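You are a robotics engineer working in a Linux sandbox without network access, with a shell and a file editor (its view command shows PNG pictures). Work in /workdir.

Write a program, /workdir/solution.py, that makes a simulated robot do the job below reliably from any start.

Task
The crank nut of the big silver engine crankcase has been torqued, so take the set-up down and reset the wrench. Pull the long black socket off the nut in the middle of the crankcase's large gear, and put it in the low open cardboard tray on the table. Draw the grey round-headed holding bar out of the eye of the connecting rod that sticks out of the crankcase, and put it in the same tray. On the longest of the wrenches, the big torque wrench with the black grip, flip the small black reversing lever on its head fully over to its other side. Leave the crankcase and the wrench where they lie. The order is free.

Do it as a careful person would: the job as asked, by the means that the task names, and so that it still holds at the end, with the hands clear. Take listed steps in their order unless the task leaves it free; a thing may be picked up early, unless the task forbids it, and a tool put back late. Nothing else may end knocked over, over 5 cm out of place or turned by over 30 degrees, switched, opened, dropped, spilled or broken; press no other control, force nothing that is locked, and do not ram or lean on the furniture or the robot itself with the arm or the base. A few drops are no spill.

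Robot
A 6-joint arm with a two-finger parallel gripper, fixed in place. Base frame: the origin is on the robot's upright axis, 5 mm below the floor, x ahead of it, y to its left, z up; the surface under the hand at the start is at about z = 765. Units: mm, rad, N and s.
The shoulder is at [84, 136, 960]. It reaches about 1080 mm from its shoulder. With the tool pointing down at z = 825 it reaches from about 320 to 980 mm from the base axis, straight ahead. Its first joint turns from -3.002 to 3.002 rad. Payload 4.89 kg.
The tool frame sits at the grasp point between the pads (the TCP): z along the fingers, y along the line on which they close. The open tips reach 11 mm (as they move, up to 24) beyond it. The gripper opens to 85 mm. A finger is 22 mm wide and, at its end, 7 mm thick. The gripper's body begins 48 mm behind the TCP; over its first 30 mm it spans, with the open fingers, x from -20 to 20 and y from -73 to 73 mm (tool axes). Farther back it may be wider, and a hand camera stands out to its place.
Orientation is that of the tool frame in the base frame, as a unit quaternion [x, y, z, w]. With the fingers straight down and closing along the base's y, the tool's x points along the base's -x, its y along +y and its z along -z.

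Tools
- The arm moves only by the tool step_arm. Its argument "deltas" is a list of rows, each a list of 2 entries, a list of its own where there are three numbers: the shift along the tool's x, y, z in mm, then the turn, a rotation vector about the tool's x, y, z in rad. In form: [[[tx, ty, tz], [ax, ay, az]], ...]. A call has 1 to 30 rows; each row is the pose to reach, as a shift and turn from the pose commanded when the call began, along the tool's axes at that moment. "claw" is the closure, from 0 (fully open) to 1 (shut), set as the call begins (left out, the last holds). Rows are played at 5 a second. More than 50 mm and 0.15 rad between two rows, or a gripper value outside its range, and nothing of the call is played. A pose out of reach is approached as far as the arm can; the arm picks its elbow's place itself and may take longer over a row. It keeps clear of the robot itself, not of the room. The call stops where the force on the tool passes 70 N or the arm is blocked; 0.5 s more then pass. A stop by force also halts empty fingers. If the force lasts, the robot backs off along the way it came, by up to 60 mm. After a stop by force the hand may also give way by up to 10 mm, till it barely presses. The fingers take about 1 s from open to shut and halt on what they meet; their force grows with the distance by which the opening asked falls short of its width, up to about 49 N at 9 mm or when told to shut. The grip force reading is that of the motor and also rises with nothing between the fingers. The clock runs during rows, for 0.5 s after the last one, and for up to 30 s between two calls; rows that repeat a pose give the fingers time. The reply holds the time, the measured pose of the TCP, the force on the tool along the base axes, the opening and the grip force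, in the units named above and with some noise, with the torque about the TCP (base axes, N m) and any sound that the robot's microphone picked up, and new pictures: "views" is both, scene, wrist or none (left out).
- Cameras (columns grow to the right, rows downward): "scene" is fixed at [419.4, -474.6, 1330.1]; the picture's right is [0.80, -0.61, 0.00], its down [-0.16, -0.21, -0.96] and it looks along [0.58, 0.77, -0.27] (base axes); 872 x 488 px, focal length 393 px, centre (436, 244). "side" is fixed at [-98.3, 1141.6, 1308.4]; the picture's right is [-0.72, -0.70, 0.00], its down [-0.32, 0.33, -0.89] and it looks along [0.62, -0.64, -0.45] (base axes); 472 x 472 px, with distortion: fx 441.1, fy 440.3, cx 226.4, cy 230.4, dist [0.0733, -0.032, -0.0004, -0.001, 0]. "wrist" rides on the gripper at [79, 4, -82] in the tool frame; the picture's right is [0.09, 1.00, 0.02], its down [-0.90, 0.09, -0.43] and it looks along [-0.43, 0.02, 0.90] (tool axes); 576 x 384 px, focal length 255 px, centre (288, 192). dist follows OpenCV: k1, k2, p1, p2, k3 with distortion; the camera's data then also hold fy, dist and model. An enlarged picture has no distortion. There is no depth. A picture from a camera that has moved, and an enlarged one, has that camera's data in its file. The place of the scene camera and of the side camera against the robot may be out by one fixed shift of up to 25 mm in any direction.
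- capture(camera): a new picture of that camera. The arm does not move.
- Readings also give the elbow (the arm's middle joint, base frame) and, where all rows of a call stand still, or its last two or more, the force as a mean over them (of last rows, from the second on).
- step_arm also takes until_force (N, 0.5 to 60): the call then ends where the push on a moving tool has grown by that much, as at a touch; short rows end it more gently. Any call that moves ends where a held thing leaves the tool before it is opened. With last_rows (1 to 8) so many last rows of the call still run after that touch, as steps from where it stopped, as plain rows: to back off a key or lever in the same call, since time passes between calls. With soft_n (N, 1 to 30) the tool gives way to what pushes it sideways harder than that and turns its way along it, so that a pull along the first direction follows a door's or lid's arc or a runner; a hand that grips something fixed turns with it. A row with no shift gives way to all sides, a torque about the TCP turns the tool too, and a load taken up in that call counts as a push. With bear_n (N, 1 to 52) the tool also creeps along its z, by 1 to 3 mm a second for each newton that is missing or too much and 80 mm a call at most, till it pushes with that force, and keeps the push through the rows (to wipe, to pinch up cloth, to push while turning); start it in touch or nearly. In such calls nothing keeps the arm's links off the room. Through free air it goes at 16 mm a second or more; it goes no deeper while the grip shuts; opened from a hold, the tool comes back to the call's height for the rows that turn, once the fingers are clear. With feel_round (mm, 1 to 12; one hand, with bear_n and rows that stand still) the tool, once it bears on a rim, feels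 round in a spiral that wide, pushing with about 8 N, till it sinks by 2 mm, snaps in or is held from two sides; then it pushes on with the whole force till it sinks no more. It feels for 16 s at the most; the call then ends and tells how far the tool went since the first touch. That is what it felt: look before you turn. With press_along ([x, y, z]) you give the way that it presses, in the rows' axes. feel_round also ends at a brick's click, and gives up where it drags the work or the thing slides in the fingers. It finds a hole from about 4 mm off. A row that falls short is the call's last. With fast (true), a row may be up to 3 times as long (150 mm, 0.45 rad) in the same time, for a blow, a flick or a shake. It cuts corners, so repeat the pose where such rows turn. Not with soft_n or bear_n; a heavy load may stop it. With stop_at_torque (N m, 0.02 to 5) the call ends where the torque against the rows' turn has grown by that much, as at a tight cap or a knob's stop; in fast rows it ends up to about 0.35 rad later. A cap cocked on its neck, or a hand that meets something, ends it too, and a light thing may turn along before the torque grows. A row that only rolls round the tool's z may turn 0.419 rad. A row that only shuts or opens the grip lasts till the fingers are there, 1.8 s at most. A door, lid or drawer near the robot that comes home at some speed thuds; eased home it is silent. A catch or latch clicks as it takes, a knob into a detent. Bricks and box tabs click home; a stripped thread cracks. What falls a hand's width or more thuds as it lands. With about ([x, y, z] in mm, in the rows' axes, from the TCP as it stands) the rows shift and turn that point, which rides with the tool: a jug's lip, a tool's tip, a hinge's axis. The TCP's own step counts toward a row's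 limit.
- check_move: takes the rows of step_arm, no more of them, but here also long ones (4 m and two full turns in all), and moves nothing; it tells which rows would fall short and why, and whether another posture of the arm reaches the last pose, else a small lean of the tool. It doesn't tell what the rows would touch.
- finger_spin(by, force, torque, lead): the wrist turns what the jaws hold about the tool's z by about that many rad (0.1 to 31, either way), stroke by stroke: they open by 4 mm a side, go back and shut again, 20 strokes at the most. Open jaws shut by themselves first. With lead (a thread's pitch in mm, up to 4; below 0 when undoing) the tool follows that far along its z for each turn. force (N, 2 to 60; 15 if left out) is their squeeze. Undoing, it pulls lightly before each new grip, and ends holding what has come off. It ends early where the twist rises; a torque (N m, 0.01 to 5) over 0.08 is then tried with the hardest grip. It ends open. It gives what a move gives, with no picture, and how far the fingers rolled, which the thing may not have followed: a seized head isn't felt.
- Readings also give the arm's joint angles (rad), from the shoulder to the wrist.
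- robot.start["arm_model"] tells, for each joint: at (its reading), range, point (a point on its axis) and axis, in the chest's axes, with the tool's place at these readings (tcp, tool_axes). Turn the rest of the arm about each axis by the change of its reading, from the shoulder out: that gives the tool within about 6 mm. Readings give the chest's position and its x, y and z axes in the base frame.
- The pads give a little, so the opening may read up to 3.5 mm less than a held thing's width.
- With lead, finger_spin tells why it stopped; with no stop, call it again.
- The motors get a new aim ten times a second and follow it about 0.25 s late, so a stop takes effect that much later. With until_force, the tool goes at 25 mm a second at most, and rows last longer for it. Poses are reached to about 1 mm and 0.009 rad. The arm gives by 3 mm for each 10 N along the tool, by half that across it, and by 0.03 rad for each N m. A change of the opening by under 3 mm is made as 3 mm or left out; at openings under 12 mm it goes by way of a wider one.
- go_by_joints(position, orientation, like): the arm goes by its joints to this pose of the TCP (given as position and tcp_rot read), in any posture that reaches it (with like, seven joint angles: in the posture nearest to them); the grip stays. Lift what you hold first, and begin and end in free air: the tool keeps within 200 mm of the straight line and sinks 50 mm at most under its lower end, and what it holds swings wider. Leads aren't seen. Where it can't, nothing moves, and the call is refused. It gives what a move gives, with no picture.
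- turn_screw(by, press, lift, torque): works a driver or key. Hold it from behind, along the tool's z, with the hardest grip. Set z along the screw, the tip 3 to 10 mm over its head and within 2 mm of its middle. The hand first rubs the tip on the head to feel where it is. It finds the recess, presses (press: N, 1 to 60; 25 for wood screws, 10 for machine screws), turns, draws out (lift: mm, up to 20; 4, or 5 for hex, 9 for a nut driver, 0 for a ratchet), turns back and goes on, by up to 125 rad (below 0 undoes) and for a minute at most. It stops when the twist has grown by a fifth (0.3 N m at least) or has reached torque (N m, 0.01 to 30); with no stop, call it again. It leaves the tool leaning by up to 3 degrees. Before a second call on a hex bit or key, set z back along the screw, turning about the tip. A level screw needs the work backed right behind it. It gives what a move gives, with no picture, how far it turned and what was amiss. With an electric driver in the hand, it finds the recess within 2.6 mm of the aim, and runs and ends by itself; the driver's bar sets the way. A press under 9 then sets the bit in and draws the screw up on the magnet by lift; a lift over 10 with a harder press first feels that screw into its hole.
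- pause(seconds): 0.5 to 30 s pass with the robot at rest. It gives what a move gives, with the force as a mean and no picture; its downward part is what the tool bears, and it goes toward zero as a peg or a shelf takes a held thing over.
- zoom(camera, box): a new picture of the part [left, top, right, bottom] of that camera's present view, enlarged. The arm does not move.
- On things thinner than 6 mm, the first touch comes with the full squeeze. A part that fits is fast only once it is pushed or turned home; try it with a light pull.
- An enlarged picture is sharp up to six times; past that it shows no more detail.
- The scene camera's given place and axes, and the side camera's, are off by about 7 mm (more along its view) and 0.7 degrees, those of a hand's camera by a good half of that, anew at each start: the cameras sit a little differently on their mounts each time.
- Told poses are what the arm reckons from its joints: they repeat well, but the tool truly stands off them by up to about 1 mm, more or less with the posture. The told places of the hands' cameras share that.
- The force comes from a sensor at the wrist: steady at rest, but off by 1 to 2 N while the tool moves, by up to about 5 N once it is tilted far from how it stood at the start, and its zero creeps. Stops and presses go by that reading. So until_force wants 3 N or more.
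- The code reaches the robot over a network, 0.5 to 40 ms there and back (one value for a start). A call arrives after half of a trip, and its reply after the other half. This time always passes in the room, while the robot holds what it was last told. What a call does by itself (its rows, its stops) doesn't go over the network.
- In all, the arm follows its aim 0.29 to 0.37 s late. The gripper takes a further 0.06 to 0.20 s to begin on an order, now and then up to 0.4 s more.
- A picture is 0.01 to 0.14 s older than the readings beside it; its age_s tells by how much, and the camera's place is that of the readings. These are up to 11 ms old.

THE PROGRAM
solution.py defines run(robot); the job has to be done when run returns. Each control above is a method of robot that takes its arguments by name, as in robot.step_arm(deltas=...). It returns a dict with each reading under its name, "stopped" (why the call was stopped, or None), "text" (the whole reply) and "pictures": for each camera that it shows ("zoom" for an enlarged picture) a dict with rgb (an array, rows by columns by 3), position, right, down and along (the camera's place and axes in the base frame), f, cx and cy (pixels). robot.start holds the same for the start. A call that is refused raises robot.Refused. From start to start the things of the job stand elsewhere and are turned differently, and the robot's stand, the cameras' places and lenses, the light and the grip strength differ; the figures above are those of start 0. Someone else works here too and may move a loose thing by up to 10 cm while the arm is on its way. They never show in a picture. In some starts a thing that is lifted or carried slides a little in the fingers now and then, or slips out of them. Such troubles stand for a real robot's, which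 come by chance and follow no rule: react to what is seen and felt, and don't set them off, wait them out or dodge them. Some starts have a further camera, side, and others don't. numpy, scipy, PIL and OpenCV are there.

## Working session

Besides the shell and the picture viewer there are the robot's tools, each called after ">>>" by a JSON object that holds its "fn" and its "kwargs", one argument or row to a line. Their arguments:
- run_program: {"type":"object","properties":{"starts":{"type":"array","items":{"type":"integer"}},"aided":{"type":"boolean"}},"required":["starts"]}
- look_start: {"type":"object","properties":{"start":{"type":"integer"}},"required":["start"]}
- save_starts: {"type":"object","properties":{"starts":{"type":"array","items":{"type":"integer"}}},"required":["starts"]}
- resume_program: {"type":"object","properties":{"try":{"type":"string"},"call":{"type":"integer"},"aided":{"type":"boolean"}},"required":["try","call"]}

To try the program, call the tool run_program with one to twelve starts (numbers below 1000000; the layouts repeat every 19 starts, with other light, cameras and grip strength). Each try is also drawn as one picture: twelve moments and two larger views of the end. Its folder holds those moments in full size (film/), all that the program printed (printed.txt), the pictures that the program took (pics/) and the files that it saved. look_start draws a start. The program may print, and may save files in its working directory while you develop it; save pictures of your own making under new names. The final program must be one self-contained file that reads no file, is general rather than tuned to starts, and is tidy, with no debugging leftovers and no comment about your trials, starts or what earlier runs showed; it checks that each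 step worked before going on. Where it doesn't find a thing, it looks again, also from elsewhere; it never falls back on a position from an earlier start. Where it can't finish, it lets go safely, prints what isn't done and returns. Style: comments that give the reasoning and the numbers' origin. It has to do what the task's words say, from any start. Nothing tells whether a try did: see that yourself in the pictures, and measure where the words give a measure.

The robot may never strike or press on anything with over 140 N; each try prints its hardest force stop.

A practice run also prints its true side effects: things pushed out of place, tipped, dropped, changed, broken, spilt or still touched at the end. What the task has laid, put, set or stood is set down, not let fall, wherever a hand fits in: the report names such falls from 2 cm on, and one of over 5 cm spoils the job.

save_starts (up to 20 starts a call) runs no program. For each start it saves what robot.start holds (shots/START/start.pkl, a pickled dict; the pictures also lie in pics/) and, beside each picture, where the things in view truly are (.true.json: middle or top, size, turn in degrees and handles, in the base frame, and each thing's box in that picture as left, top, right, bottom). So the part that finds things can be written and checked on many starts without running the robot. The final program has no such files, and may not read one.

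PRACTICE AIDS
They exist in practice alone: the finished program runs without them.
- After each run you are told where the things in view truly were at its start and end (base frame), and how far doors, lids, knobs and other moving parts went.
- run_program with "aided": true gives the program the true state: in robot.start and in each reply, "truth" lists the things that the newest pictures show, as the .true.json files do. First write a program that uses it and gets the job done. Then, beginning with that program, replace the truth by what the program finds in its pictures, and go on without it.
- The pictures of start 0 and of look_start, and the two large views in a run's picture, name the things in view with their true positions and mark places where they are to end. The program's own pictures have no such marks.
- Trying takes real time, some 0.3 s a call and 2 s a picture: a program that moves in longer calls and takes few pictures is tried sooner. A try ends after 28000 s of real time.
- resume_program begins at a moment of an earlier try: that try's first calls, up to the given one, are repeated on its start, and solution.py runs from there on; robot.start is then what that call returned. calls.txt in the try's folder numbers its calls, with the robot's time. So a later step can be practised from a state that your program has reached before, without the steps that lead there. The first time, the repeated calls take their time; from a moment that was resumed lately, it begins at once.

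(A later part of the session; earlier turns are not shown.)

>>> {"fn": "run_program", "kwargs": {
  "starts": [42013,42014,42015,42016,42017,42018,42019],
  "aided": false
}}

```text
start 42013: the program ran to its end; ended at 186 s after 90 calls; force stops 0; side effects: none; picture: runs/045_start42013/film.png
truly, at the start (base frame, mm): deep socket middle [779.0, 291.0, 965.0], turned -105.0 degrees; card tray top [456.0, 751.0, 768.0], turned -28.0 degrees; crank holding bar middle [784.0, 187.0, 903.0], turned -108.0 degrees
truly, at the end (base frame, mm): deep socket middle [505.0, 755.0, 807.0], turned -52.0 degrees; card tray top [456.0, 752.0, 768.0], turned -28.0 degrees; crank holding bar middle [419.0, 772.0, 782.0], turned -28.0 degrees; large torque wrench reversing lever middle [745.0, 488.0, 791.0], turned to 50.0 degrees (shut 0.0, open 50.0); large torque wrench square drive middle [754.0, 518.0, 795.0], turned to -0.0 degrees (shut 0.0, open 360.0); crank nut middle [795.0, 285.0, 934.0], turned -105.0 degrees; small idler gear middle [859.0, 309.0, 941.0], turned to -0.0 degrees (shut 0.0, open 360.0); large starter gear middle [801.0, 282.0, 920.0], turned to 0.0 degrees (shut 0.0, open 360.0); engine crankcase middle [861.0, 420.0, 857.0], turned -105.0 degrees; small torque wrench setting grip middle [644.0, 553.0, 781.0], turned to 0.0 degrees (shut 0.0, open 270.0); bubble wrap middle [788.0, 571.0, 767.0]; large torque wrench middle [698.0, 378.0, 779.0], turned -112.0 degrees; small torque wrench middle [776.0, 628.0, 781.0], turned -150.0 degrees; crankshaft middle [820.0, 275.0, 880.0], turned to -0.2 degrees (shut 0.0, open 360.0); taper punch middle [739.0, 641.0, 771.0], turned 119.0 degrees; can lid middle [779.0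, 823.0, 947.0], turned -12.0 degrees
truly, parts that move: large starter gear turns from 0 (shut) to 360 (open) degrees: 0 at the start, 0 to 0 on the way, 0 at the end; small idler gear turns from 0 (shut) to 360 (open) degrees: -0 at the start, -0 to -0 on the way, -0 at the end; crankshaft turns from 0 (shut) to 360 (open) degrees: -0.2 at the start, -0.2 to -0.2 on the way, -0.2 at the end; connecting rod turns from 0 (shut) to 360 (open) degrees: -12.3 at the start, -12.3 to -12.2 on the way, -12.3 at the end; cam chain turns from -100 (shut) to 100 (open) degrees: -1.5 at the start, -1.5 to -1.5 on the way, -1.5 at the end; cam chain turns from -100 (shut) to 100 (open) degrees: 1.4 at the start, 1.4 to 1.4 on the way, 1.4 at the end; chain tensioner guide turns from 0 (shut) to 12 (open) degrees: -0 at the start, -0 to -0 on the way, -0 at the end; cam chain turns from -100 (shut) to 100 (open) degrees: -5.5 at the start, -5.6 to -5.5 on the way, -5.6 at the end
Done: socket and bar are in the tray, and the lever is over.

start 42014: the program ran to its end; ended at 189 s after 90 calls; force stops 0; side effects: none; picture: runs/045_start42014/film.png
truly, at the start (base frame, mm): deep socket middle [694.0, -521.0, 957.0], turned -157.0 degrees; card tray top [851.0, 112.0, 761.0], turned 149.0 degrees; crank holding bar middle [614.0, -588.0, 895.0], turned -161.0 degrees; funnel middle [610.0, -138.0, 819.0], turned 91.0 degrees
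truly, at the end (base frame, mm): deep socket middle [853.0, 62.0, 800.0], turned -145.0 degrees; card tray top [851.0, 112.0, 761.0], turned 149.0 degrees; crank holding bar middle [870.0, 150.0, 776.0], turned -121.0 degrees; large torque wrench reversing lever middle [828.0, -373.0, 783.0], turned to 50.0 degrees (shut 0.0, open 50.0); large torque wrench square drive middle [857.0, -362.0, 788.0], turned to -0.0 degrees (shut 0.0, open 360.0); crank nut middle [698.0, -537.0, 927.0], turned -157.0 degrees; small idler gear middle [756.0, -573.0, 934.0], turned to -0.0 degrees (shut 0.0, open 360.0); small torque wrench setting grip middle [819.0, -254.0, 774.0], turned to 0.0 degrees (shut 0.0, open 270.0); large starter gear middle [700.0, -543.0, 913.0], turned to 0.0 degrees (shut 0.0, open 360.0); engine crankcase middle [846.0, -507.0, 850.0], turned -157.0 degrees; bubble wrap middle [921.0, -357.0, 760.0]; small torque wrench middle [959.0, -312.0, 774.0], turned 157.0 degrees; can lid middle [1115.0, -196.0, 939.0], turned -65.0 degrees; taper punch middle [946.0, -275.0, 764.0], turned 67.0 degrees; large torque wrench middle [711.0, -401.0, 771.0], turned -165.0 degrees; extension bar middle [1005.0, -370.0, 774.0], turned 157.0 degrees
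truly, parts that move: large starter gear turns from 0 (shut) to 360 (open) degrees: 0 at the start, 0 to 0 on the way, 0 at the end; small idler gear turns from 0 (shut) to 360 (open) degrees: -0 at the start, -0 to -0 on the way, -0 at the end; crankshaft turns from 0 (shut) to 360 (open) degrees: -0.2 at the start, -0.2 to -0.2 on the way, -0.2 at the end; connecting rod turns from 0 (shut) to 360 (open) degrees: -12.3 at the start, -12.3 to -12.3 on the way, -12.3 at the end; cam chain turns from -100 (shut) to 100 (open) degrees: -1.5 at the start, -1.5 to -1.5 on the way, -1.5 at the end; cam chain turns from -100 (shut) to 100 (open) degrees: 1.4 at the start, 1.4 to 1.4 on the way, 1.4 at the end; chain tensioner guide turns from 0 (shut) to 12 (open) degrees: -0 at the start, -0 to -0 on the way, -0 at the end; cam chain turns from -100 (shut) to 100 (open) degrees: -5.5 at the start, -5.6 to -5.5 on the way, -5.6 at the end
Done: socket and bar are in the tray, and the lever is over.

start 42015: the program ran to its end; ended at 188 s after 93 calls; force stops 0; side effects: none; picture: runs/045_start42015/film.png
truly, at the start (base frame, mm): deep socket middle [828.0, 134.0, 960.0], turned -114.0 degrees; card tray top [523.0, 612.0, 764.0], turned 152.0 degrees; crank holding bar middle [816.0, 31.0, 898.0], turned -118.0 degrees; large starter gear middle [848.0, 122.0, 916.0], turned to 0.0 degrees (shut 0.0, open 360.0); connecting rod middle [831.0, 61.0, 877.0], turned to -12.3 degrees (shut 0.0, open 360.0); large torque wrench setting grip middle [626.0, 31.0, 779.0], turned to 0.0 degrees (shut 0.0, open 270.0); small idler gear middle [910.0, 139.0, 937.0], turned to -0.0 degrees (shut 0.0, open 360.0)
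truly, at the end (base frame, mm): deep socket middle [575.0, 613.0, 803.0], turned -60.0 degrees; card tray top [523.0, 612.0, 764.0], turned 152.0 degrees; crank holding bar middle [484.0, 636.0, 779.0], turned -29.0 degrees; large torque wrench reversing lever middle [826.0, 333.0, 786.0], turned to 50.0 degrees (shut 0.0, open 50.0); large torque wrench square drive middle [840.0, 361.0, 791.0], turned to 0.0 degrees (shut 0.0, open 360.0); crank nut middle [842.0, 126.0, 930.0], turned -114.0 degrees; small idler gear middle [910.0, 139.0, 937.0], turned to -0.0 degrees (shut 0.0, open 360.0); small torque wrench setting grip middle [737.0, 415.0, 777.0], turned to 0.0 degrees (shut 0.0, open 270.0); large starter gear middle [848.0, 122.0, 916.0], turned to 0.0 degrees (shut 0.0, open 360.0); engine crankcase middle [930.0, 249.0, 853.0], turned -114.0 degrees; bubble wrap middle [882.0, 409.0, 763.0]; small torque wrench middle [879.0, 468.0, 777.0], turned -160.0 degrees; can lid middle [913.0, 659.0, 942.0], turned -21.0 degrees; taper punch middle [845.0, 486.0, 767.0], turned 110.0 degrees; large torque wrench middle [758.0, 234.0, 774.0], turned -123.0 degrees; extension bar middle [953.0, 458.0, 777.0], turned -160.0 degrees
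truly, parts that move: large starter gear turns from 0 (shut) to 360 (open) degrees: 0 at the start, 0 to 0 on the way, 0 at the end; connecting rod turns from 0 (shut) to 360 (open) degrees: -12.3 at the start, -12.3 to -11.7 on the way, -12.3 at the end; large torque wrench setting grip turns from 0 (shut) to 270 (open) degrees: 0 at the start, 0 to 0 on the way, 0 at the end; small idler gear turns from 0 (shut) to 360 (open) degrees: -0 at the start, -0 to -0 on the way, -0 at the end; crankshaft turns from 0 (shut) to 360 (open) degrees: -0.2 at the start, -0.2 to -0.2 on the way, -0.2 at the end; cam chain turns from -100 (shut) to 100 (open) degrees: -1.5 at the start, -1.5 to -1.5 on the way, -1.5 at the end; cam chain turns from -100 (shut) to 100 (open) degrees: 1.4 at the start, 1.4 to 1.4 on the way, 1.4 at the end; chain tensioner guide turns from 0 (shut) to 12 (open) degrees: -0 at the start, -0 to -0 on the way, -0 at the end
Done: socket and bar are in the tray, and the lever is over.

start 42016: the program ran to its end; ended at 193 s after 99 calls; force stops 0; side effects: none; picture: runs/045_start42016/film.png
truly, at the start (base frame, mm): deep socket middle [817.0, 234.0, 962.0], turned -106.0 degrees; card tray top [496.0, 566.0, 765.0], turned -91.0 degrees; crank holding bar middle [819.0, 130.0, 900.0], turned -110.0 degrees; large torque wrench reversing lever middle [781.0, 434.0, 788.0], turned to -0.0 degrees (shut 0.0, open 50.0)
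truly, at the end (base frame, mm): deep socket middle [541.0, 594.0, 804.0], turned -33.0 degrees; card tray top [496.0, 566.0, 765.0], turned -91.0 degrees; crank holding bar middle [452.0, 568.0, 780.0], turned -2.0 degrees; large torque wrench reversing lever middle [788.0, 430.0, 788.0], turned to 50.0 degrees (shut 0.0, open 50.0); large torque wrench square drive middle [797.0, 460.0, 792.0], turned to -0.0 degrees (shut 0.0, open 360.0); crank nut middle [832.0, 228.0, 931.0], turned -106.0 degrees; small idler gear middle [896.0, 250.0, 938.0], turned to -0.0 degrees (shut 0.0, open 360.0); large starter gear middle [838.0, 225.0, 917.0], turned to 0.0 degrees (shut 0.0, open 360.0); small torque wrench setting grip middle [688.0, 500.0, 778.0], turned to 0.0 degrees (shut 0.0, open 270.0); engine crankcase middle [901.0, 362.0, 854.0], turned -106.0 degrees; bubble wrap middle [832.0, 514.0, 765.0]; small torque wrench middle [821.0, 571.0, 779.0], turned -152.0 degrees; large torque wrench middle [739.0, 321.0, 776.0], turned -113.0 degrees; taper punch middle [785.0, 585.0, 768.0], turned 118.0 degrees; crankshaft middle [856.0, 217.0, 877.0], turned to -0.2 degrees (shut 0.0, open 360.0); can lid middle [828.0, 766.0, 944.0], turned -14.0 degrees
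truly, parts that move: large torque wrench reversing lever turns from 0 (shut) to 50 (open) degrees: -0 at the start, -0 to 50 on the way, 50 at the end; large starter gear turns from 0 (shut) to 360 (open) degrees: 0 at the start, 0 to 0 on the way, 0 at the end; small idler gear turns from 0 (shut) to 360 (open) degrees: -0 at the start, -0 to -0 on the way, -0 at the end; crankshaft turns from 0 (shut) to 360 (open) degrees: -0.2 at the start, -0.2 to -0.2 on the way, -0.2 at the end; connecting rod turns from 0 (shut) to 360 (open) degrees: -12.3 at the start, -12.3 to -12.2 on the way, -12.3 at the end; cam chain turns from -100 (shut) to 100 (open) degrees: -1.5 at the start, -1.5 to -1.5 on the way, -1.5 at the end; cam chain turns from -100 (shut) to 100 (open) degrees: 1.4 at the start, 1.4 to 1.4 on the way, 1.4 at the end; chain tensioner guide turns from 0 (shut) to 12 (open) degrees: -0 at the start, -0 to -0 on the way, -0 at the end
Done: socket and bar are in the tray, and the lever is over.

start 42017: the program ran to its end; ended at 183 s after 90 calls; force stops 0; side effects: none; picture: runs/045_start42017/film.png
truly, at the start (base frame, mm): deep socket middle [435.0, 720.0, 952.0], turned -63.0 degrees; card tray top [37.0, 630.0, 756.0], turned -24.0 degrees; crank holding bar middle [508.0, 647.0, 890.0], turned -66.0 degrees; large torque wrench reversing lever middle [271.0, 840.0, 778.0], turned to -0.0 degrees (shut 0.0, open 50.0); lid middle [267.0, 393.0, 967.0], turned 79.0 degrees; motor oil bottle middle [267.0, 392.0, 863.0], turned 79.0 degrees; large torque wrench setting grip middle [389.0, 497.0, 770.0], turned to 0.0 degrees (shut 0.0, open 270.0); connecting rod middle [494.0, 677.0, 868.0], turned to -12.3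 degrees (shut 0.0, open 360.0); large starter gear middle [457.0, 728.0, 908.0], turned to 0.0 degrees (shut 0.0, open 360.0); cam chain middle [483.0, 625.0, 800.0], turned to -3.1 degrees (shut -100.0, open 100.0); cam chain middle [500.0, 638.0, 810.0], turned to -5.5 degrees (shut -100.0, open 100.0); cam chain middle [518.0, 654.0, 821.0], turned to 1.4 degrees (shut -100.0, open 100.0); chain tensioner guide middle [588.0, 654.0, 866.0], turned to -0.0 degrees (shut 0.0, open 12.0); cam chain middle [539.0, 671.0, 834.0], turned to -1.5 degrees (shut -100.0, open 100.0); crankshaft middle [476.0, 735.0, 868.0], turned to -0.2 degrees (shut 0.0, open 360.0); small idler gear middle [482.0, 787.0, 928.0], turned to -0.0 degrees (shut 0.0, open 360.0)
truly, at the end (base frame, mm): deep socket middle [85.0, 639.0, 795.0], turned -48.0 degrees; card tray top [37.0, 630.0, 756.0], turned -24.0 degrees; crank holding bar middle [-2.0, 651.0, 770.0], turned -25.0 degrees; large torque wrench reversing lever middle [277.0, 842.0, 778.0], turned to 50.0 degrees (shut 0.0, open 50.0); large torque wrench square drive middle [264.0, 871.0, 783.0], turned to 0.0 degrees (shut 0.0, open 360.0); crank nut middle [450.0, 726.0, 922.0], turned -63.0 degrees; small idler gear middle [482.0, 787.0, 928.0], turned to -0.0 degrees (shut 0.0, open 360.0); small torque wrench setting grip middle [159.0, 824.0, 769.0], turned to 0.0 degrees (shut 0.0, open 270.0); large starter gear middle [457.0, 728.0, 908.0], turned to 0.0 degrees (shut 0.0, open 360.0); engine crankcase middle [408.0, 871.0, 845.0], turned -62.0 degrees; bubble wrap middle [254.0, 934.0, 755.0]; small torque wrench middle [206.0, 968.0, 769.0], turned -108.0 degrees; large torque wrench middle [314.0, 728.0, 766.0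], turned -71.0 degrees; taper punch middle [170.0, 953.0, 758.0], turned 162.0 degrees; can lid middle [77.0, 1114.0, 934.0], turned 30.0 degrees; extension bar middle [259.0, 1019.0, 769.0], turned -108.0 degrees
truly, parts that move: large torque wrench reversing lever turns from 0 (shut) to 50 (open) degrees: -0 at the start, -0 to 50 on the way, 50 at the end; large torque wrench setting grip turns from 0 (shut) to 270 (open) degrees: 0 at the start, 0 to 0 on the way, 0 at the end; connecting rod turns from 0 (shut) to 360 (open) degrees: -12.3 at the start, -12.3 to -12.3 on the way, -12.3 at the end; large starter gear turns from 0 (shut) to 360 (open) degrees: 0 at the start, 0 to 0 on the way, 0 at the end; cam chain turns from -100 (shut) to 100 (open) degrees: -3.1 at the start, -3.1 to -3.1 on the way, -3.1 at the end; cam chain turns from -100 (shut) to 100 (open) degrees: -5.5 at the start, -5.6 to -5.5 on the way, -5.6 at the end; cam chain turns from -100 (shut) to 100 (open) degrees: 1.4 at the start, 1.4 to 1.4 on the way, 1.4 at the end; chain tensioner guide turns from 0 (shut) to 12 (open) degrees: -0 at the start, -0 to -0 on the way, -0 at the end
Done: socket and bar are in the tray, and the lever is over.

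start 42018: the program ran to its end; ended at 183 s after 92 calls; force stops 0; side effects: none; picture: runs/045_start42018/film.png
truly, at the start (base frame, mm): deep socket middle [784.0, 162.0, 956.0], turned -111.0 degrees; card tray top [503.0, 761.0, 760.0], turned 133.0 degrees; crank holding bar middle [777.0, 59.0, 894.0], turned -115.0 degrees; large torque wrench reversing lever middle [765.0, 364.0, 782.0], turned to -0.0 degrees (shut 0.0, open 50.0); funnel middle [485.0, 440.0, 818.0], turned 91.0 degrees; large starter gear middle [805.0, 151.0, 912.0], turned to 0.0 degrees (shut 0.0, open 360.0); small torque wrench setting grip middle [678.0, 437.0, 773.0], turned to 0.0 degrees (shut 0.0, open 270.0); large torque wrench middle [708.0, 259.0, 770.0], turned -120.0 degrees; small idler gear middle [865.0, 171.0, 933.0], turned to -0.0 degrees (shut 0.0, open 360.0); large torque wrench square drive middle [783.0, 390.0, 787.0], turned to -0.0 degrees (shut 0.0, open 360.0); crankshaft middle [822.0, 142.0, 872.0], turned to -0.2 degrees (shut 0.0, open 360.0); connecting rod middle [791.0, 89.0, 873.0], turned to -12.3 degrees (shut 0.0, open 360.0); engine crankcase middle [879.0, 282.0, 849.0], turned -111.0 degrees; large torque wrench setting grip middle [587.0, 48.0, 775.0], turned to 0.0 degrees (shut 0.0, open 270.0)
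truly, at the end (base frame, mm): deep socket middle [549.0, 749.0, 799.0], turned -71.0 degrees; card tray top [503.0, 761.0, 760.0], turned 133.0 degrees; crank holding bar middle [471.0, 787.0, 774.0], turned -46.0 degrees; large torque wrench reversing lever middle [769.0, 361.0, 782.0], turned to 50.0 degrees (shut 0.0, open 50.0); large torque wrench square drive middle [782.0, 390.0, 787.0], turned to 0.0 degrees (shut 0.0, open 360.0); small idler gear middle [865.0, 171.0, 933.0], turned to -0.0 degrees (shut 0.0, open 360.0); crank nut middle [798.0, 154.0, 926.0], turned -111.0 degrees; small torque wrench setting grip middle [678.0, 437.0, 773.0], turned to 0.0 degrees (shut 0.0, open 270.0); can lid middle [840.0, 691.0, 938.0], turned -18.0 degrees; large starter gear middle [805.0, 151.0, 912.0], turned to 0.0 degrees (shut 0.0, open 360.0); engine crankcase middle [879.0, 282.0, 849.0], turned -111.0 degrees; bubble wrap middle [823.0, 439.0, 759.0]; small torque wrench middle [816.0, 498.0, 773.0], turned -156.0 degrees; taper punch middle [781.0, 514.0, 762.0], turned 113.0 degrees; extension bar middle [890.0, 492.0, 773.0], turned -156.0 degrees; large torque wrench middle [709.0, 257.0, 770.0], turned -119.0 degrees
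truly, parts that move: large torque wrench reversing lever turns from 0 (shut) to 50 (open) degrees: -0 at the start, -0 to 50 on the way, 50 at the end; large starter gear turns from 0 (shut) to 360 (open) degrees: 0 at the start, 0 to 0 on the way, 0 at the end; small torque wrench setting grip turns from 0 (shut) to 270 (open) degrees: 0 at the start, 0 to 0 on the way, 0 at the end; small idler gear turns from 0 (shut) to 360 (open) degrees: -0 at the start, -0 to -0 on the way, -0 at the end; large torque wrench square drive turns from 0 (shut) to 360 (open) degrees: -0 at the start, -0 to -0 on the way, 0 at the end; crankshaft turns from 0 (shut) to 360 (open) degrees: -0.2 at the start, -0.2 to -0.2 on the way, -0.2 at the end; connecting rod turns from 0 (shut) to 360 (open) degrees: -12.3 at the start, -12.3 to -12.3 on the way, -12.3 at the end; large torque wrench setting grip turns from 0 (shut) to 270 (open) degrees: 0 at the start, 0 to 0 on the way, 0 at the end
Done: socket and bar are in the tray, and the lever is over.

start 42019: the program ran to its end; ended at 188 s after 93 calls; force stops 0; side effects: none; picture: runs/045_start42019/film.png
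truly, at the start (base frame, mm): deep socket middle [749.0, -444.0, 953.0], turned -153.0 degrees; card tray top [745.0, 108.0, 756.0], turned -134.0 degrees; crank holding bar middle [674.0, -516.0, 891.0], turned -157.0 degrees; large torque wrench reversing lever middle [870.0, -281.0, 779.0], turned to -0.0 degrees (shut 0.0, open 50.0); large torque wrench setting grip middle [526.0, -397.0, 771.0], turned to 0.0 degrees (shut 0.0, open 270.0)
truly, at the end (base frame, mm): deep socket middle [794.0, 95.0, 795.0], turned -71.0 degrees; card tray top [745.0, 108.0, 756.0], turned -134.0 degrees; crank holding bar middle [713.0, 132.0, 771.0], turned -44.0 degrees; large torque wrench reversing lever middle [872.0, -287.0, 779.0], turned to 50.0 degrees (shut 0.0, open 50.0); large torque wrench square drive middle [900.0, -273.0, 784.0], turned to 0.0 degrees (shut 0.0, open 360.0); crank nut middle [754.0, -459.0, 923.0], turned -153.0 degrees; small idler gear middle [815.0, -491.0, 929.0], turned to -0.0 degrees (shut 0.0, open 360.0); large starter gear middle [756.0, -466.0, 909.0], turned to 0.0 degrees (shut 0.0, open 360.0); small torque wrench setting grip middle [854.0, -169.0, 769.0], turned to 0.0 degrees (shut 0.0, open 270.0); engine crankcase middle [899.0, -419.0, 846.0], turned -153.0 degrees; bubble wrap middle [963.0, -264.0, 756.0]; large torque wrench middle [758.0, -327.0, 767.0], turned -159.0 degrees; small torque wrench middle [998.0, -217.0, 770.0], turned 161.0 degrees; taper punch middle [983.0, -181.0, 759.0], turned 71.0 degrees; crankshaft middle [763.0, -485.0, 868.0], turned to -0.2 degrees (shut 0.0, open 360.0); can lid middle [1145.0, -89.0, 935.0], turned -60.0 degrees
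truly, parts that move: large torque wrench reversing lever turns from 0 (shut) to 50 (open) degrees: -0 at the start, -0 to 50 on the way, 50 at the end; large torque wrench setting grip turns from 0 (shut) to 270 (open) degrees: 0 at the start, 0 to 0 on the way, 0 at the end; large starter gear turns from 0 (shut) to 360 (open) degrees: 0 at the start, 0 to 0 on the way, 0 at the end; small idler gear turns from 0 (shut) to 360 (open) degrees: -0 at the start, -0 to -0 on the way, -0 at the end; crankshaft turns from 0 (shut) to 360 (open) degrees: -0.2 at the start, -0.2 to -0.2 on the way, -0.2 at the end; connecting rod turns from 0 (shut) to 360 (open) degrees: -12.3 at the start, -12.3 to -12.3 on the way, -12.3 at the end; cam chain turns from -100 (shut) to 100 (open) degrees: -1.5 at the start, -1.5 to -1.5 on the way, -1.5 at the end; cam chain turns from -100 (shut) to 100 (open) degrees: 1.4 at the start, 1.4 to 1.4 on the way, 1.4 at the end
Done: socket and bar are in the tray, and the lever is over.
```

View /workdir/runs/045_start42017/film.png

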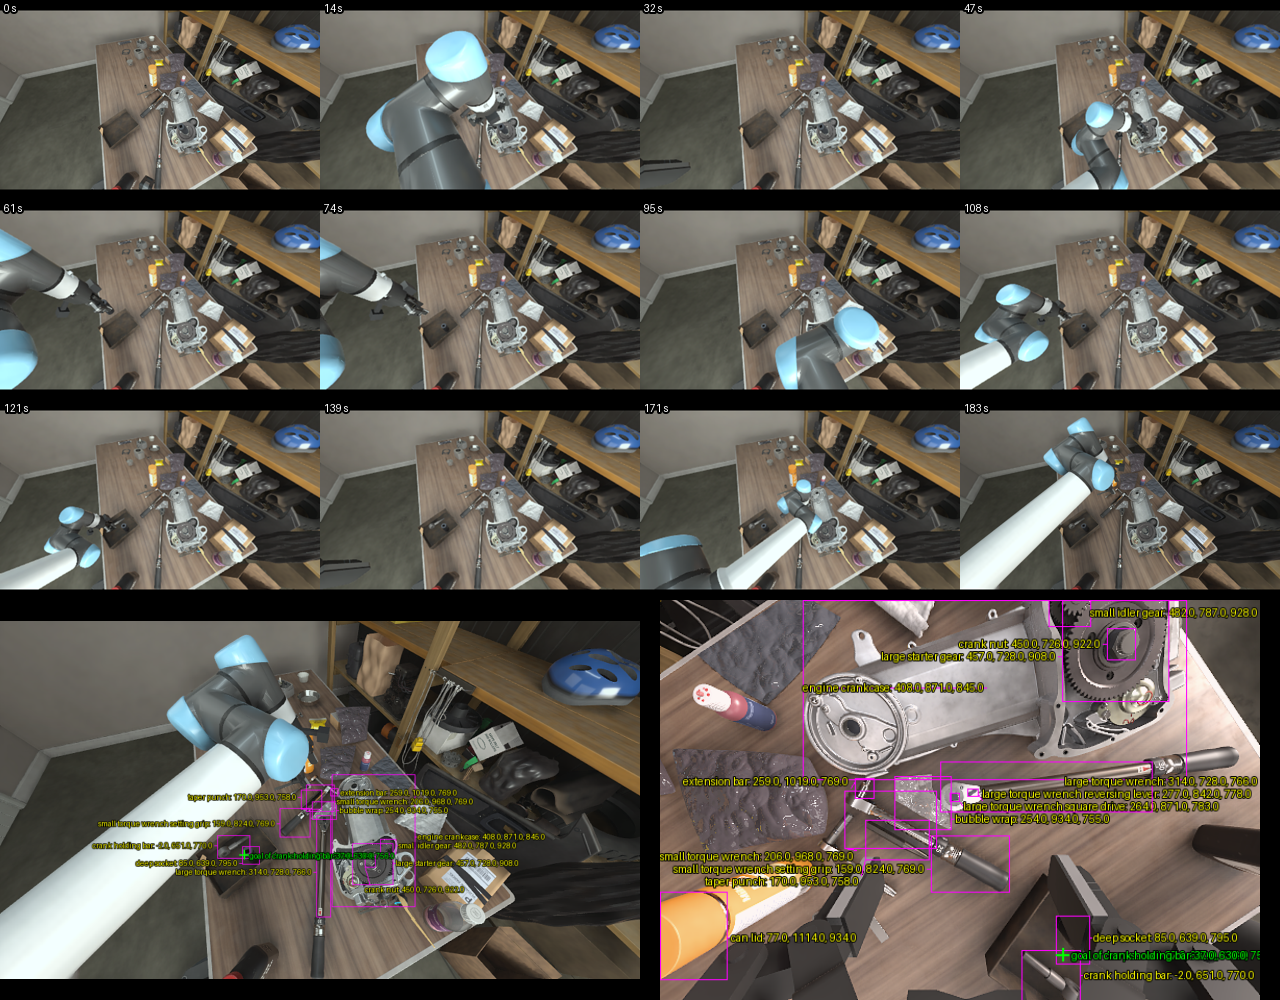

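```bash
cd /workdir && cat solution.py | sed -n 1,420p
```

```text
"""Take down the crank-nut set-up and reset the big torque wrench.

Everything is found with the hand camera, by laying drawings of the parts over its pictures:
first roughly in an overview, then exactly in enlarged close views. The crankcase's bolt holes
also serve to calibrate that camera. Heights at which something is set down or gripped close to
a surface are found by touch. Units are mm, rad and N, in the robot's base frame.
"""
import copy
from collections import namedtuple
from itertools import product

import cv2
import numpy as np
from scipy.optimize import least_squares
from scipy.spatial.transform import Rotation


class Setback(Exception):
    """A step did not work out; it can be tried again after a new look."""


# ---------------------------------------------------------------------------------- geometry

UP = np.array([0.0, 0.0, 1.0])
TAU = 2 * np.pi


def unit(v):
    return np.asarray(v, float) / np.linalg.norm(v, axis=-1, keepdims=True)


def distance(a, b):
    return np.linalg.norm(np.subtract(a, b), axis=-1)


def wrap(angle, period=TAU):
    return (angle + period / 2) % period - period / 2


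def turn(vector):
    return Rotation.from_rotvec(vector).as_matrix()


def turn_of(matrix):
    return Rotation.from_matrix(matrix).as_rotvec()


def heading(angle):
    return np.array([np.cos(angle), np.sin(angle), 0.0])


def frame(z, x):
    """Axes, as columns, with this z and an x as near to the given one as possible."""
    z = unit(z)
    x = unit(x - z * np.dot(x, z))
    return np.column_stack([x, np.cross(z, x), z])


def flat(xy, z=0.0):
    return np.column_stack([xy, np.full(len(xy), float(z))])


def grid(xs, ys, z=0.0):
    return flat([(x, y) for x in xs for y in ys], z)


def lattice(centre, radius, step):
    """Evenly spaced points on a level disc."""
    steps = np.arange(-radius, radius + step, step)
    points = grid(steps, steps)
    return centre + points[distance(points, 0) <= radius]


def circle(radius, count, centre=(0, 0, 0)):
    return np.add(centre, [radius * heading(k * TAU / count) for k in range(count)])


def ring(radius, count, centre=(0, 0, 0)):
    """Points on a circle, and their outward normals."""
    return circle(radius, count, centre), circle(1, count)


def cylinder(radius, a, b):
    """Points on both rims of a cylinder whose axis runs from a to b."""
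    rim = circle(radius, 16) @ frame(np.subtract(b, a), np.ones(3)).T
    return np.vstack([rim + a, rim + b])


def outline(corners, spacing, closed=True):
    """Points along a level, anticlockwise polygon, and their outward normals."""
    corners = np.vstack([corners, corners[:1]]) if closed else corners
    sides = np.diff(corners, axis=0)
    way = np.r_[0, np.cumsum(distance(sides, 0))]
    at = np.arange(spacing / 2, way[-1], spacing)
    side = np.searchsorted(way, at) - 1
    ahead = unit(sides[side])
    return corners[side] + ahead * (at - way[side])[:, None], np.cross(ahead, UP)


def joined(*outlines):
    return tuple(np.vstack(column) for column in zip(*outlines))


def placed(points, poses):
    """A part's points at each of the poses (x, y, z, yaw and, if given, a size factor)."""
    poses = np.atleast_2d(poses)
    cos, sin = np.cos(poses[:, 3:4]), np.sin(poses[:, 3:4])
    x, y, z = np.asarray(points, float).T
    turned = np.stack([cos * x - sin * y, sin * x + cos * y, z + 0 * cos], axis=-1)
    return poses[:, None, :3] + turned * (poses[:, None, 4:] if poses.shape[1] > 4 else 1)


# ------------------------------------------------------------------------------------ seeing

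# Wood is light in red and dark in blue: red shows dark things on it best, blue silver ones.
RED, BLUE, GREY = (1, 0, 0), (0, 0, 1), (1 / 3, 1 / 3, 1 / 3)
# Their difference tells brown wood and card from any steel, whether it lies in light or in shade.
TINT, BROWN = (1, 0, -1), (3, 0, -2.8)


class Picture:
    """A picture of the hand camera in which points of the room can be looked up."""

    def __init__(self, data, tcp, tool, opening, mount):
        # Logarithms make contrasts independent of the light; the 12 tames the grain in shadows.
        self.log = np.log(data["rgb"].astype(np.float32) + 12)
        self.f, self.centre = data["f"], np.array([data["cx"], data["cy"]]) - 0.5
        self.tcp, self.tool = tcp, tool
        self.told_eye = np.array(data["position"])
        self.told_axes = turn(turn_of(np.column_stack([data["right"], data["down"], data["along"]])))
        self.correct(mount)
        self.layers = {}
        self.hidden = self.behind_fingers(opening)

    def correct(self, mount):
        """Allow for the shift (tool axes) and turn (camera axes) of the camera on its bracket."""
        self.eye = self.told_eye + self.tool @ mount[:3]
        self.axes = self.told_axes @ turn(mount[3:])

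    def behind_fingers(self, opening):
        """The pixels covered by two boxes round each finger: its pad and its linkage."""
        mask = np.zeros(self.log.shape[:2], np.uint8)
        half, tip = opening / 2, fingertip(opening)
        boxes = [(14, (half - 3, half + 17), (-30, tip + 4)),
                 (23, (half - 12, min(76, half + 45)), (-55, tip - 40))]
        for side in (-1, 1):
            for width, ys, zs in boxes:
                box = np.array([(x, side * y, z) for x in (-width, width) for y in ys for z in zs])
                corners = self.pixels(self.tcp + box @ self.tool.T).astype(np.int32)
                cv2.fillConvexPoly(mask, cv2.convexHull(corners), 1)
        return mask > 0

    def in_frame(self, origin, axes):
        """The same picture, for points that are given in a part's own frame."""
        view = copy.copy(self)
        view.eye, view.axes = (self.eye - origin) @ axes, axes.T @ self.axes
        return view

    def pixels(self, points):
        seen = (points - self.eye) @ self.axes
        return seen[..., :2] / np.maximum(seen[..., 2:], 1) * self.f + self.centre

    def shows(self, points):
        u, v = np.moveaxis(np.rint(self.pixels(points)).astype(int), -1, 0)
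        rows, columns = self.hidden.shape
        return (u >= 0) & (u < columns) & (v >= 0) & (v < rows) & ~self.hidden[v % rows, u % columns]

    def read(self, points, colour, blur):
        """Log brightness, blurred over so many mm, at a table of points; NaN where unseen."""
        sigma = round(max(0.5, blur * self.f / distance(points[:, 0].mean(axis=0), self.eye)), 1)
        if (colour, sigma) not in self.layers:
            layer = cv2.GaussianBlur(self.log @ np.float32(colour), (0, 0), sigma)
            self.layers[colour, sigma] = np.where(self.hidden, np.float32("nan"), layer)
        return cv2.remap(self.layers[colour, sigma], self.pixels(points).astype(np.float32), None,
                         cv2.INTER_LINEAR, borderValue=np.nan)


class Pattern:
    """How a part looks. match(picture, poses, blur) rates poses: 0 for no likeness, 1 at best."""

    def score(self, pictures, poses, blur):
        return np.mean([self.match(picture, poses, blur) for picture in pictures], axis=0)

    def scan(self, picture, places, yaws, blur, keep=1, apart=60):
        """The best few poses out of all these places and yaws."""
        places = places[picture.shows(places)]
        if not len(places):
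            return []
        scores = np.array([self.match(picture, flat(places, yaw), blur) for yaw in yaws])
        best, poses = scores.max(axis=0), []
        for _ in range(keep):
            i = best.argmax()
            poses.append(np.r_[places[i], yaws[scores[:, i].argmax()]])
            best[distance(places, places[i]) < apart] = -1
        return poses

    def fit(self, pictures, guess, spread, blur):
        """(score, pose) near a guess: a cloud of random poses contracts round its best members."""
        random = np.random.default_rng(0)
        cloud = guess + np.multiply(spread, random.standard_normal((400, len(guess))))
        cloud[0] = guess
        for _ in range(10):
            scores = self.score(pictures, cloud, blur)
            best = cloud[np.argsort(-scores)[:25]]
            scatter = random.standard_normal((200, 25)) @ (best - best.mean(axis=0)) / 4.5
            cloud = np.vstack([best[0], best[:8].mean(axis=0) + scatter])
        return scores.max(), best[0]


class Sketch(Pattern):
    """Patches (points, shade from 0 to 1), rated by their correlation with the picture."""

    def __init__(self, colour, *patches):
        self.colour = colour
        self.points = np.vstack([points for points, _ in patches])
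        shades = np.concatenate([np.full(len(points), shade) for points, shade in patches])
        self.shades = unit(shades - shades.mean())

    def match(self, picture, poses, blur):
        values = picture.read(placed(self.points, poses), self.colour, blur)
        count = np.maximum(1, np.isfinite(values).sum(axis=1, keepdims=True))
        values = np.nan_to_num(values - np.nansum(values, axis=1, keepdims=True) / count)
        # Contrasts under 10 % are wood grain or shading and must not add up to a likeness.
        return values @ self.shades / np.sqrt((values ** 2 + 0.1 ** 2).sum(axis=1))


class Edges(Pattern):
    """An outline, rated by the share of it along which the picture has an edge of its direction.

    Where dark_inside is false, either side of the edge may be the darker one.
    """

    def __init__(self, line, dark_inside=True, colour=GREY):
        (self.points, self.normals), self.dark_inside, self.colour = line, dark_inside, colour

    def match(self, picture, poses, blur):
        out = 1.5 * blur * self.normals
        ahead = np.cross(UP, out)
        probes = placed(np.vstack([self.points + step for step in (out, -out, ahead, -ahead)]), poses)
        outside, inside, front, back = np.split(picture.read(probes, self.colour, blur), 4, axis=1)
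        across, along = outside - inside, front - back
        # An edge counts half when it is 14 degrees off or has a contrast of only 4.5 %.
        votes = across * np.where(self.dark_inside, np.abs(across), across)
        return np.nan_to_num(votes / (across ** 2 + (4 * along) ** 2 + 0.045 ** 2)).mean(axis=1)


class Hollow(Pattern):
    """An area that is plain (to within 20 %) and darker (by 30 %) than most of what lies round it."""

    def __init__(self, inside, outside):
        self.inside, self.outside = inside, outside

    def match(self, picture, poses, blur):
        inside, outside = (picture.read(placed(points, poses), RED, blur) for points in (self.inside, self.outside))
        level = np.median(np.nan_to_num(inside), axis=1, keepdims=True)
        plain, darker = 1 / (1 + ((inside - level) / 0.2) ** 2), np.tanh((outside - level) / 0.3)
        return np.nan_to_num(plain).mean(axis=1) * np.nan_to_num(darker).mean(axis=1)


class AllOf(Pattern):
    """Patterns that must all be there: the weakest makes up half of the score."""

    def __init__(self, *parts):
        self.parts = parts

    def match(self, picture, poses, blur):
        scores = np.array([part.match(picture, poses, blur) for part in self.parts])
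        return (scores.mean(axis=0) + scores.min(axis=0)) / 2


class Rest:
    """One way for a loose part, made up of cylinders along its x, to rest on a level surface.

    Its origin then lies height mm over that surface, and there it is width mm wide.
    """

    def __init__(self, solids, colour, height, width, yaws):
        self.solids, self.colour, self.height, self.width, self.yaws = solids, colour, height, width, yaws
        self.span = np.vstack(solids)[:, 0].min(), np.vstack(solids)[:, 0].max()

    def silhouette(self, eye, spacing):
        """The outline as seen from an eye, drawn on the level plane through the origin."""
        shadows = [eye + (solid - eye) * eye[2] / (eye[2] - solid[:, 2:]) for solid in self.solids]
        hulls = [cv2.convexHull(np.float32(shadow[:, :2]))[:, 0] for shadow in shadows]
        points, out = joined(*[outline(flat(hull), spacing) for hull in hulls])
        outer = [all(cv2.pointPolygonTest(hull, beside[:2].tolist(), False) < 0 for hull in hulls)
                 for beside in points + 3 * out]
        return points[outer], out[outer]

    def sketch(self, eye):
        """A rough pattern. A part that lies looks much the same from anywhere above; one that stands does not."""
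        points, out = self.silhouette(eye if len(self.yaws) == 1 else UP * 400, 12)
        return AllOf(*[Sketch(self.colour, (points[half] - 5 * out[half], 0), (points[half] + 7 * out[half], 1))
                       for half in (points[:, 1] > 0, points[:, 1] <= 0)])

    def refine(self, picture, pose):
        """(score, pose) near a rough pose. All four sides must show, or a wrench's grip would pass."""
        points, out = self.silhouette((picture.eye - pose[:3]) @ turn(UP * pose[3]), 3)
        edges = AllOf(Edges((points, out), False), Edges((points, out), True, self.colour))
        pose = edges.fit([picture], pose, (2, 2, 0, 0.06), 1.2)[1]
        facing = np.rint(np.arctan2(out[:, 1], out[:, 0]) * 4 / TAU) % 4
        sides = []
        for line in [(points[facing == k], out[facing == k]) for k in range(4)]:
            cues = (Edges(line, False), Edges(line, True, TINT),
                    Sketch(self.colour, (line[0] - 3 * line[1], 0), (line[0] + 4 * line[1], 1)))
            sides.append(np.mean([cue.match(picture, pose, 1.2) for cue in cues]))
        return (np.mean(sides) + min(sides)) / 2, pose


def best_of(fits):
    return max(fits, key=lambda fit: fit[0], default=(0.0, None))


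# --------------------------------------------------------------------------------- the parts
# All sizes are the parts' own, in their own frames, measured in straightened close pictures.

# Crankcase. Its origin is where the crank's axis (z) meets the gasket face; y runs along the
# casting's long arm. Lying on its back, it holds that face at this slope and height.
CASE_SLOPE = turn([0, -0.464, 0])
CASE_HEIGHT = 156.5
BOLT_HOLES = np.array([(-102.6, -15.7, 0.0), (-76.4, -71.7, -0.4), (52.4, -48.4, 0.8),
                       (59.5, 14.1, -0.7), (62.1, 74.9, 0.6), (12.2, 63.3, 0.2),
                       (-51.7, 57.3, -0.2), (-107.4, 76.8, 0.6), (-109.8, 45.2, 0.7)])
BOLT_HOLE = Edges(ring(2.4, 16))
ALL_BOLT_HOLES = Edges(joined(*[ring(2.4, 8, hole) for hole in BOLT_HOLES]))


def crankcase_sketch():
    """A bright gasket line round a dark gear and a black socket, and the bright long arm."""
    gasket, out = outline(flat([(-113, 40), (-107, 0), (-87, -62), (-72, -80), (-50, -72),
                                (-30, -65), (30, -56), (53, -48), (59, 14), (71, 34), (71, 60),
                                (60, 74), (35, 73), (10, 61), (-60, 54), (-106, 61)]), 14)
    patches = [(gasket, 1), (gasket - 10 * out, 0.35), ((gasket + 14 * out)[gasket[:, 0] < -70], 0.3),
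               (circle(44, 14), 0.4), (circle(28, 6), 0.4), (np.outer(range(0, 90, 12), UP), 0),
               (flat([(-57, -43), (-75, -30), (-70, -10), (66, -25), (70, 0)]), 0.8),
               (grid((-65, -15), range(100, 300, 35), -40), 0.85),
               (grid((-125, 50), range(120, 260, 35), -40), 0.35)]
    return Sketch(BLUE, *[(points @ CASE_SLOPE.T, shade) for points, shade in patches])


CRANKCASE = crankcase_sketch()

# Socket: 78 long. It looks round, but the jaws read 33 across flats and 36 across corners.
# Its top is a dark disc with a black square hole.
SOCKET_LENGTH, SOCKET_WIDTH = 78, 34
SOCKET_SEAT = np.array([-2.0, 0.0, 87.0])           # its top while on the nut, crankcase frame
SOCKET_FLATS = heading(0.53)                        # the way in which two of its flats run there
SOCKET_TOP = AllOf(Edges(ring(16.5, 32)), Sketch(GREY, (circle(4, 8), 0), (circle(12, 12), 1)))

# Holding bar: 117 long, with a head 40 across and 21 thick that has a 12 mm hole in a recess.
BAR_HEAD_WIDTH = 21
BAR_SEAT = np.array([5.5, -93.5, 12.9])             # its head while in the rod's eye, crankcase frame
BAR_AXIS = unit([-4.6, 1.2, 38])                    # the eye's axis
BAR_FACING = unit([0.06, -1, -0.04])                # the normal of the head's flat side
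BAR_HOLE = Edges(ring(6, 20, (0, 0, 9)))


def bar_solids(across, droop):
    """Head, shoulder and pin; x counts from the shoulder's middle, and the head's axis runs across."""
    head, half = np.array([-34, 0, 0]), np.multiply(across, 10)
    solids = (cylinder(20, head - half, head + half), cylinder(9, (-20, 0, 0), (15, 0, 0)),
              cylinder(7, (5, 0, 0), (62, 0, 0)))
    return [solid @ turn([0, droop, 0]).T for solid in solids]


# Loose, the socket stands or lies, and the bar lies with its head on edge or flat. Both are less
# brown than wood and card. The bar is also lighter, and the socket darker, but for its shiny top.
SOCKET, BAR = "socket", "holding bar"
SOCKET_COLOUR, BAR_COLOUR = (2, 0, -1.3), (1.5, 0, -2)
ALL_ROUND = np.arange(24) * TAU / 24
STANDING = Rest([cylinder(16.5, -39 * UP, 39 * UP)], BROWN, 39, SOCKET_WIDTH, ALL_ROUND[:1])
RESTS = {SOCKET: [STANDING,
                  Rest([cylinder(16.5, (-39, 0, 0), (39, 0, 0))], SOCKET_COLOUR, 16.5, SOCKET_WIDTH, ALL_ROUND[:12])],
         BAR: [Rest(bar_solids((0, 1, 0), 0.135), BAR_COLOUR, 15.5, 18, ALL_ROUND),
               Rest(bar_solids(UP, 0), BAR_COLOUR, 10.5, 18, ALL_ROUND)]}
Sighting = namedtuple("Sighting", "score pose rest")

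# Tray: origin on the table under its middle. Its size varies by a few percent.
TRAY_HALF, TRAY_RIM, TRAY_FLOOR = np.array([88.5, 108.5]), 50, 4


def tray_sides(z, spacing):
    corners = flat(TRAY_HALF * [(-1, -1), (1, -1), (1, 1), (-1, 1), (-1, -1)], z)
    return [outline(corners[i:i + 2], spacing, closed=False) for i in range(4)]


def tray_edges(spacing):
    """Rim and foot of each wall. A lit wall can be lighter than the table, but the floor is dark."""
    walls = []
    for rim, foot in zip(tray_sides(TRAY_RIM, spacing), tray_sides(TRAY_FLOOR, 2 * spacing)):
        points, normals = joined(rim, (foot[0] - foot[1], foot[1]))
        walls.append(Edges((points, normals), points[:, 2] < TRAY_RIM, RED))
    return AllOf(*walls)


TRAY_HOLLOW = Hollow(grid(np.linspace(-72, 72, 6), np.linspace(-92, 92, 7), TRAY_RIM),
                     np.vstack([rim + 14 * out for rim, out in tray_sides(TRAY_RIM, 36)]))
TRAY_WALLS = AllOf(*[Sketch(RED, (rim - 45 * out, 0), (rim - 12 * out, 0.2), (rim + 12 * out, 1),
                            (rim + 35 * out, 1)) for rim, out in tray_sides(TRAY_RIM, 36)])
TRAY = AllOf(TRAY_WALLS, TRAY_HOLLOW)
TRAY_EDGES_ROUGH, TRAY_EDGES = tray_edges(25), tray_edges(10)

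# Big torque wrench: 484 long, twice as much as any other. In the overview its origin is the
# middle of the shaft and x runs towards the head: a dark shaft and a thicker black grip.
WRENCH_HEIGHT = 14
WRENCH_TO_LEVER = np.array([200.0, 0.0, 10.0])
SHAFT, HANDLE, BEHIND = range(-130, 141, 30), (-225, -190, -157), (-275, -250)
WRENCH = AllOf(
    *[Sketch(BROWN, (grid([*SHAFT, 170, 200, 225], [5 * side]), 0), (grid(SHAFT, [22 * side]), 1),
             (grid(HANDLE, [9 * side]), 0), (grid(HANDLE, [29 * side]), 1), (grid(BEHIND, [8 * side]), 1))
      for side in (-1, 1)],
    Sketch(RED, (grid(HANDLE, (-8, 8)), 0), (grid(HANDLE, (-30, 30)), 1), (grid(BEHIND, (-8, 8)), 1),
           (grid((-135, -90), (-1, 1)), 1)))

# Its head: origin on the face at the lever's pivot, x towards the square drive.
HEAD_RIM = outline(np.vstack([(-14, -12.7, 0),
                              [(24.5, 0, 0) + 23.4 * heading(a) for a in np.linspace(-1.85, 1.85, 12)],
                              (-14, 12.7, 0)]), 6, closed=False)
SCREWS = (10, 13, 0), (10, -13, 0)
HEAD_ROUGH = AllOf(
```

```bash
cd /workdir && cmp solution.py parts/final_v4.py && echo "unchanged"; grep -nE "open\(|pickle|imwrite|imread|truth|np\.save|np\.load|TODO|debug" solution.py; echo "--- printed"; for d in runs/043_* runs/044_* runs/045_*; do echo "$(basename $d): $(cat $d/printed.txt | tr '\n' '|')"; done
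```

```text
unchanged
--- printed
043_start40003: Done: socket and bar are in the tray, and the lever is over.|
043_start41013: Done: socket and bar are in the tray, and the lever is over.|
044_start42001: Done: socket and bar are in the tray, and the lever is over.|
044_start42002: Done: socket and bar are in the tray, and the lever is over.|
044_start42003: Done: socket and bar are in the tray, and the lever is over.|
044_start42004: Done: socket and bar are in the tray, and the lever is over.|
044_start42005: Done: socket and bar are in the tray, and the lever is over.|
044_start42006: Done: socket and bar are in the tray, and the lever is over.|
044_start42007: Done: socket and bar are in the tray, and the lever is over.|
044_start42008: Done: socket and bar are in the tray, and the lever is over.|
044_start42009: Done: socket and bar are in the tray, and the lever is over.|
044_start42010: Done: socket and bar are in the tray, and the lever is over.|
044_start42011: Done: socket and bar are in the tray, and the lever is over.|
044_start42012: Done: socket and bar are in the tray, and the lever is over.|
045_start42013: Done: socket and bar are in the tray, and the lever is over.|
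045_start42014: Done: socket and bar are in the tray, and the lever is over.|
045_start42015: Done: socket and bar are in the tray, and the lever is over.|
045_start42016: Done: socket and bar are in the tray, and the lever is over.|
045_start42017: Done: socket and bar are in the tray, and the lever is over.|
045_start42018: Done: socket and bar are in the tray, and the lever is over.|
045_start42019: Done: socket and bar are in the tray, and the lever is over.|
```

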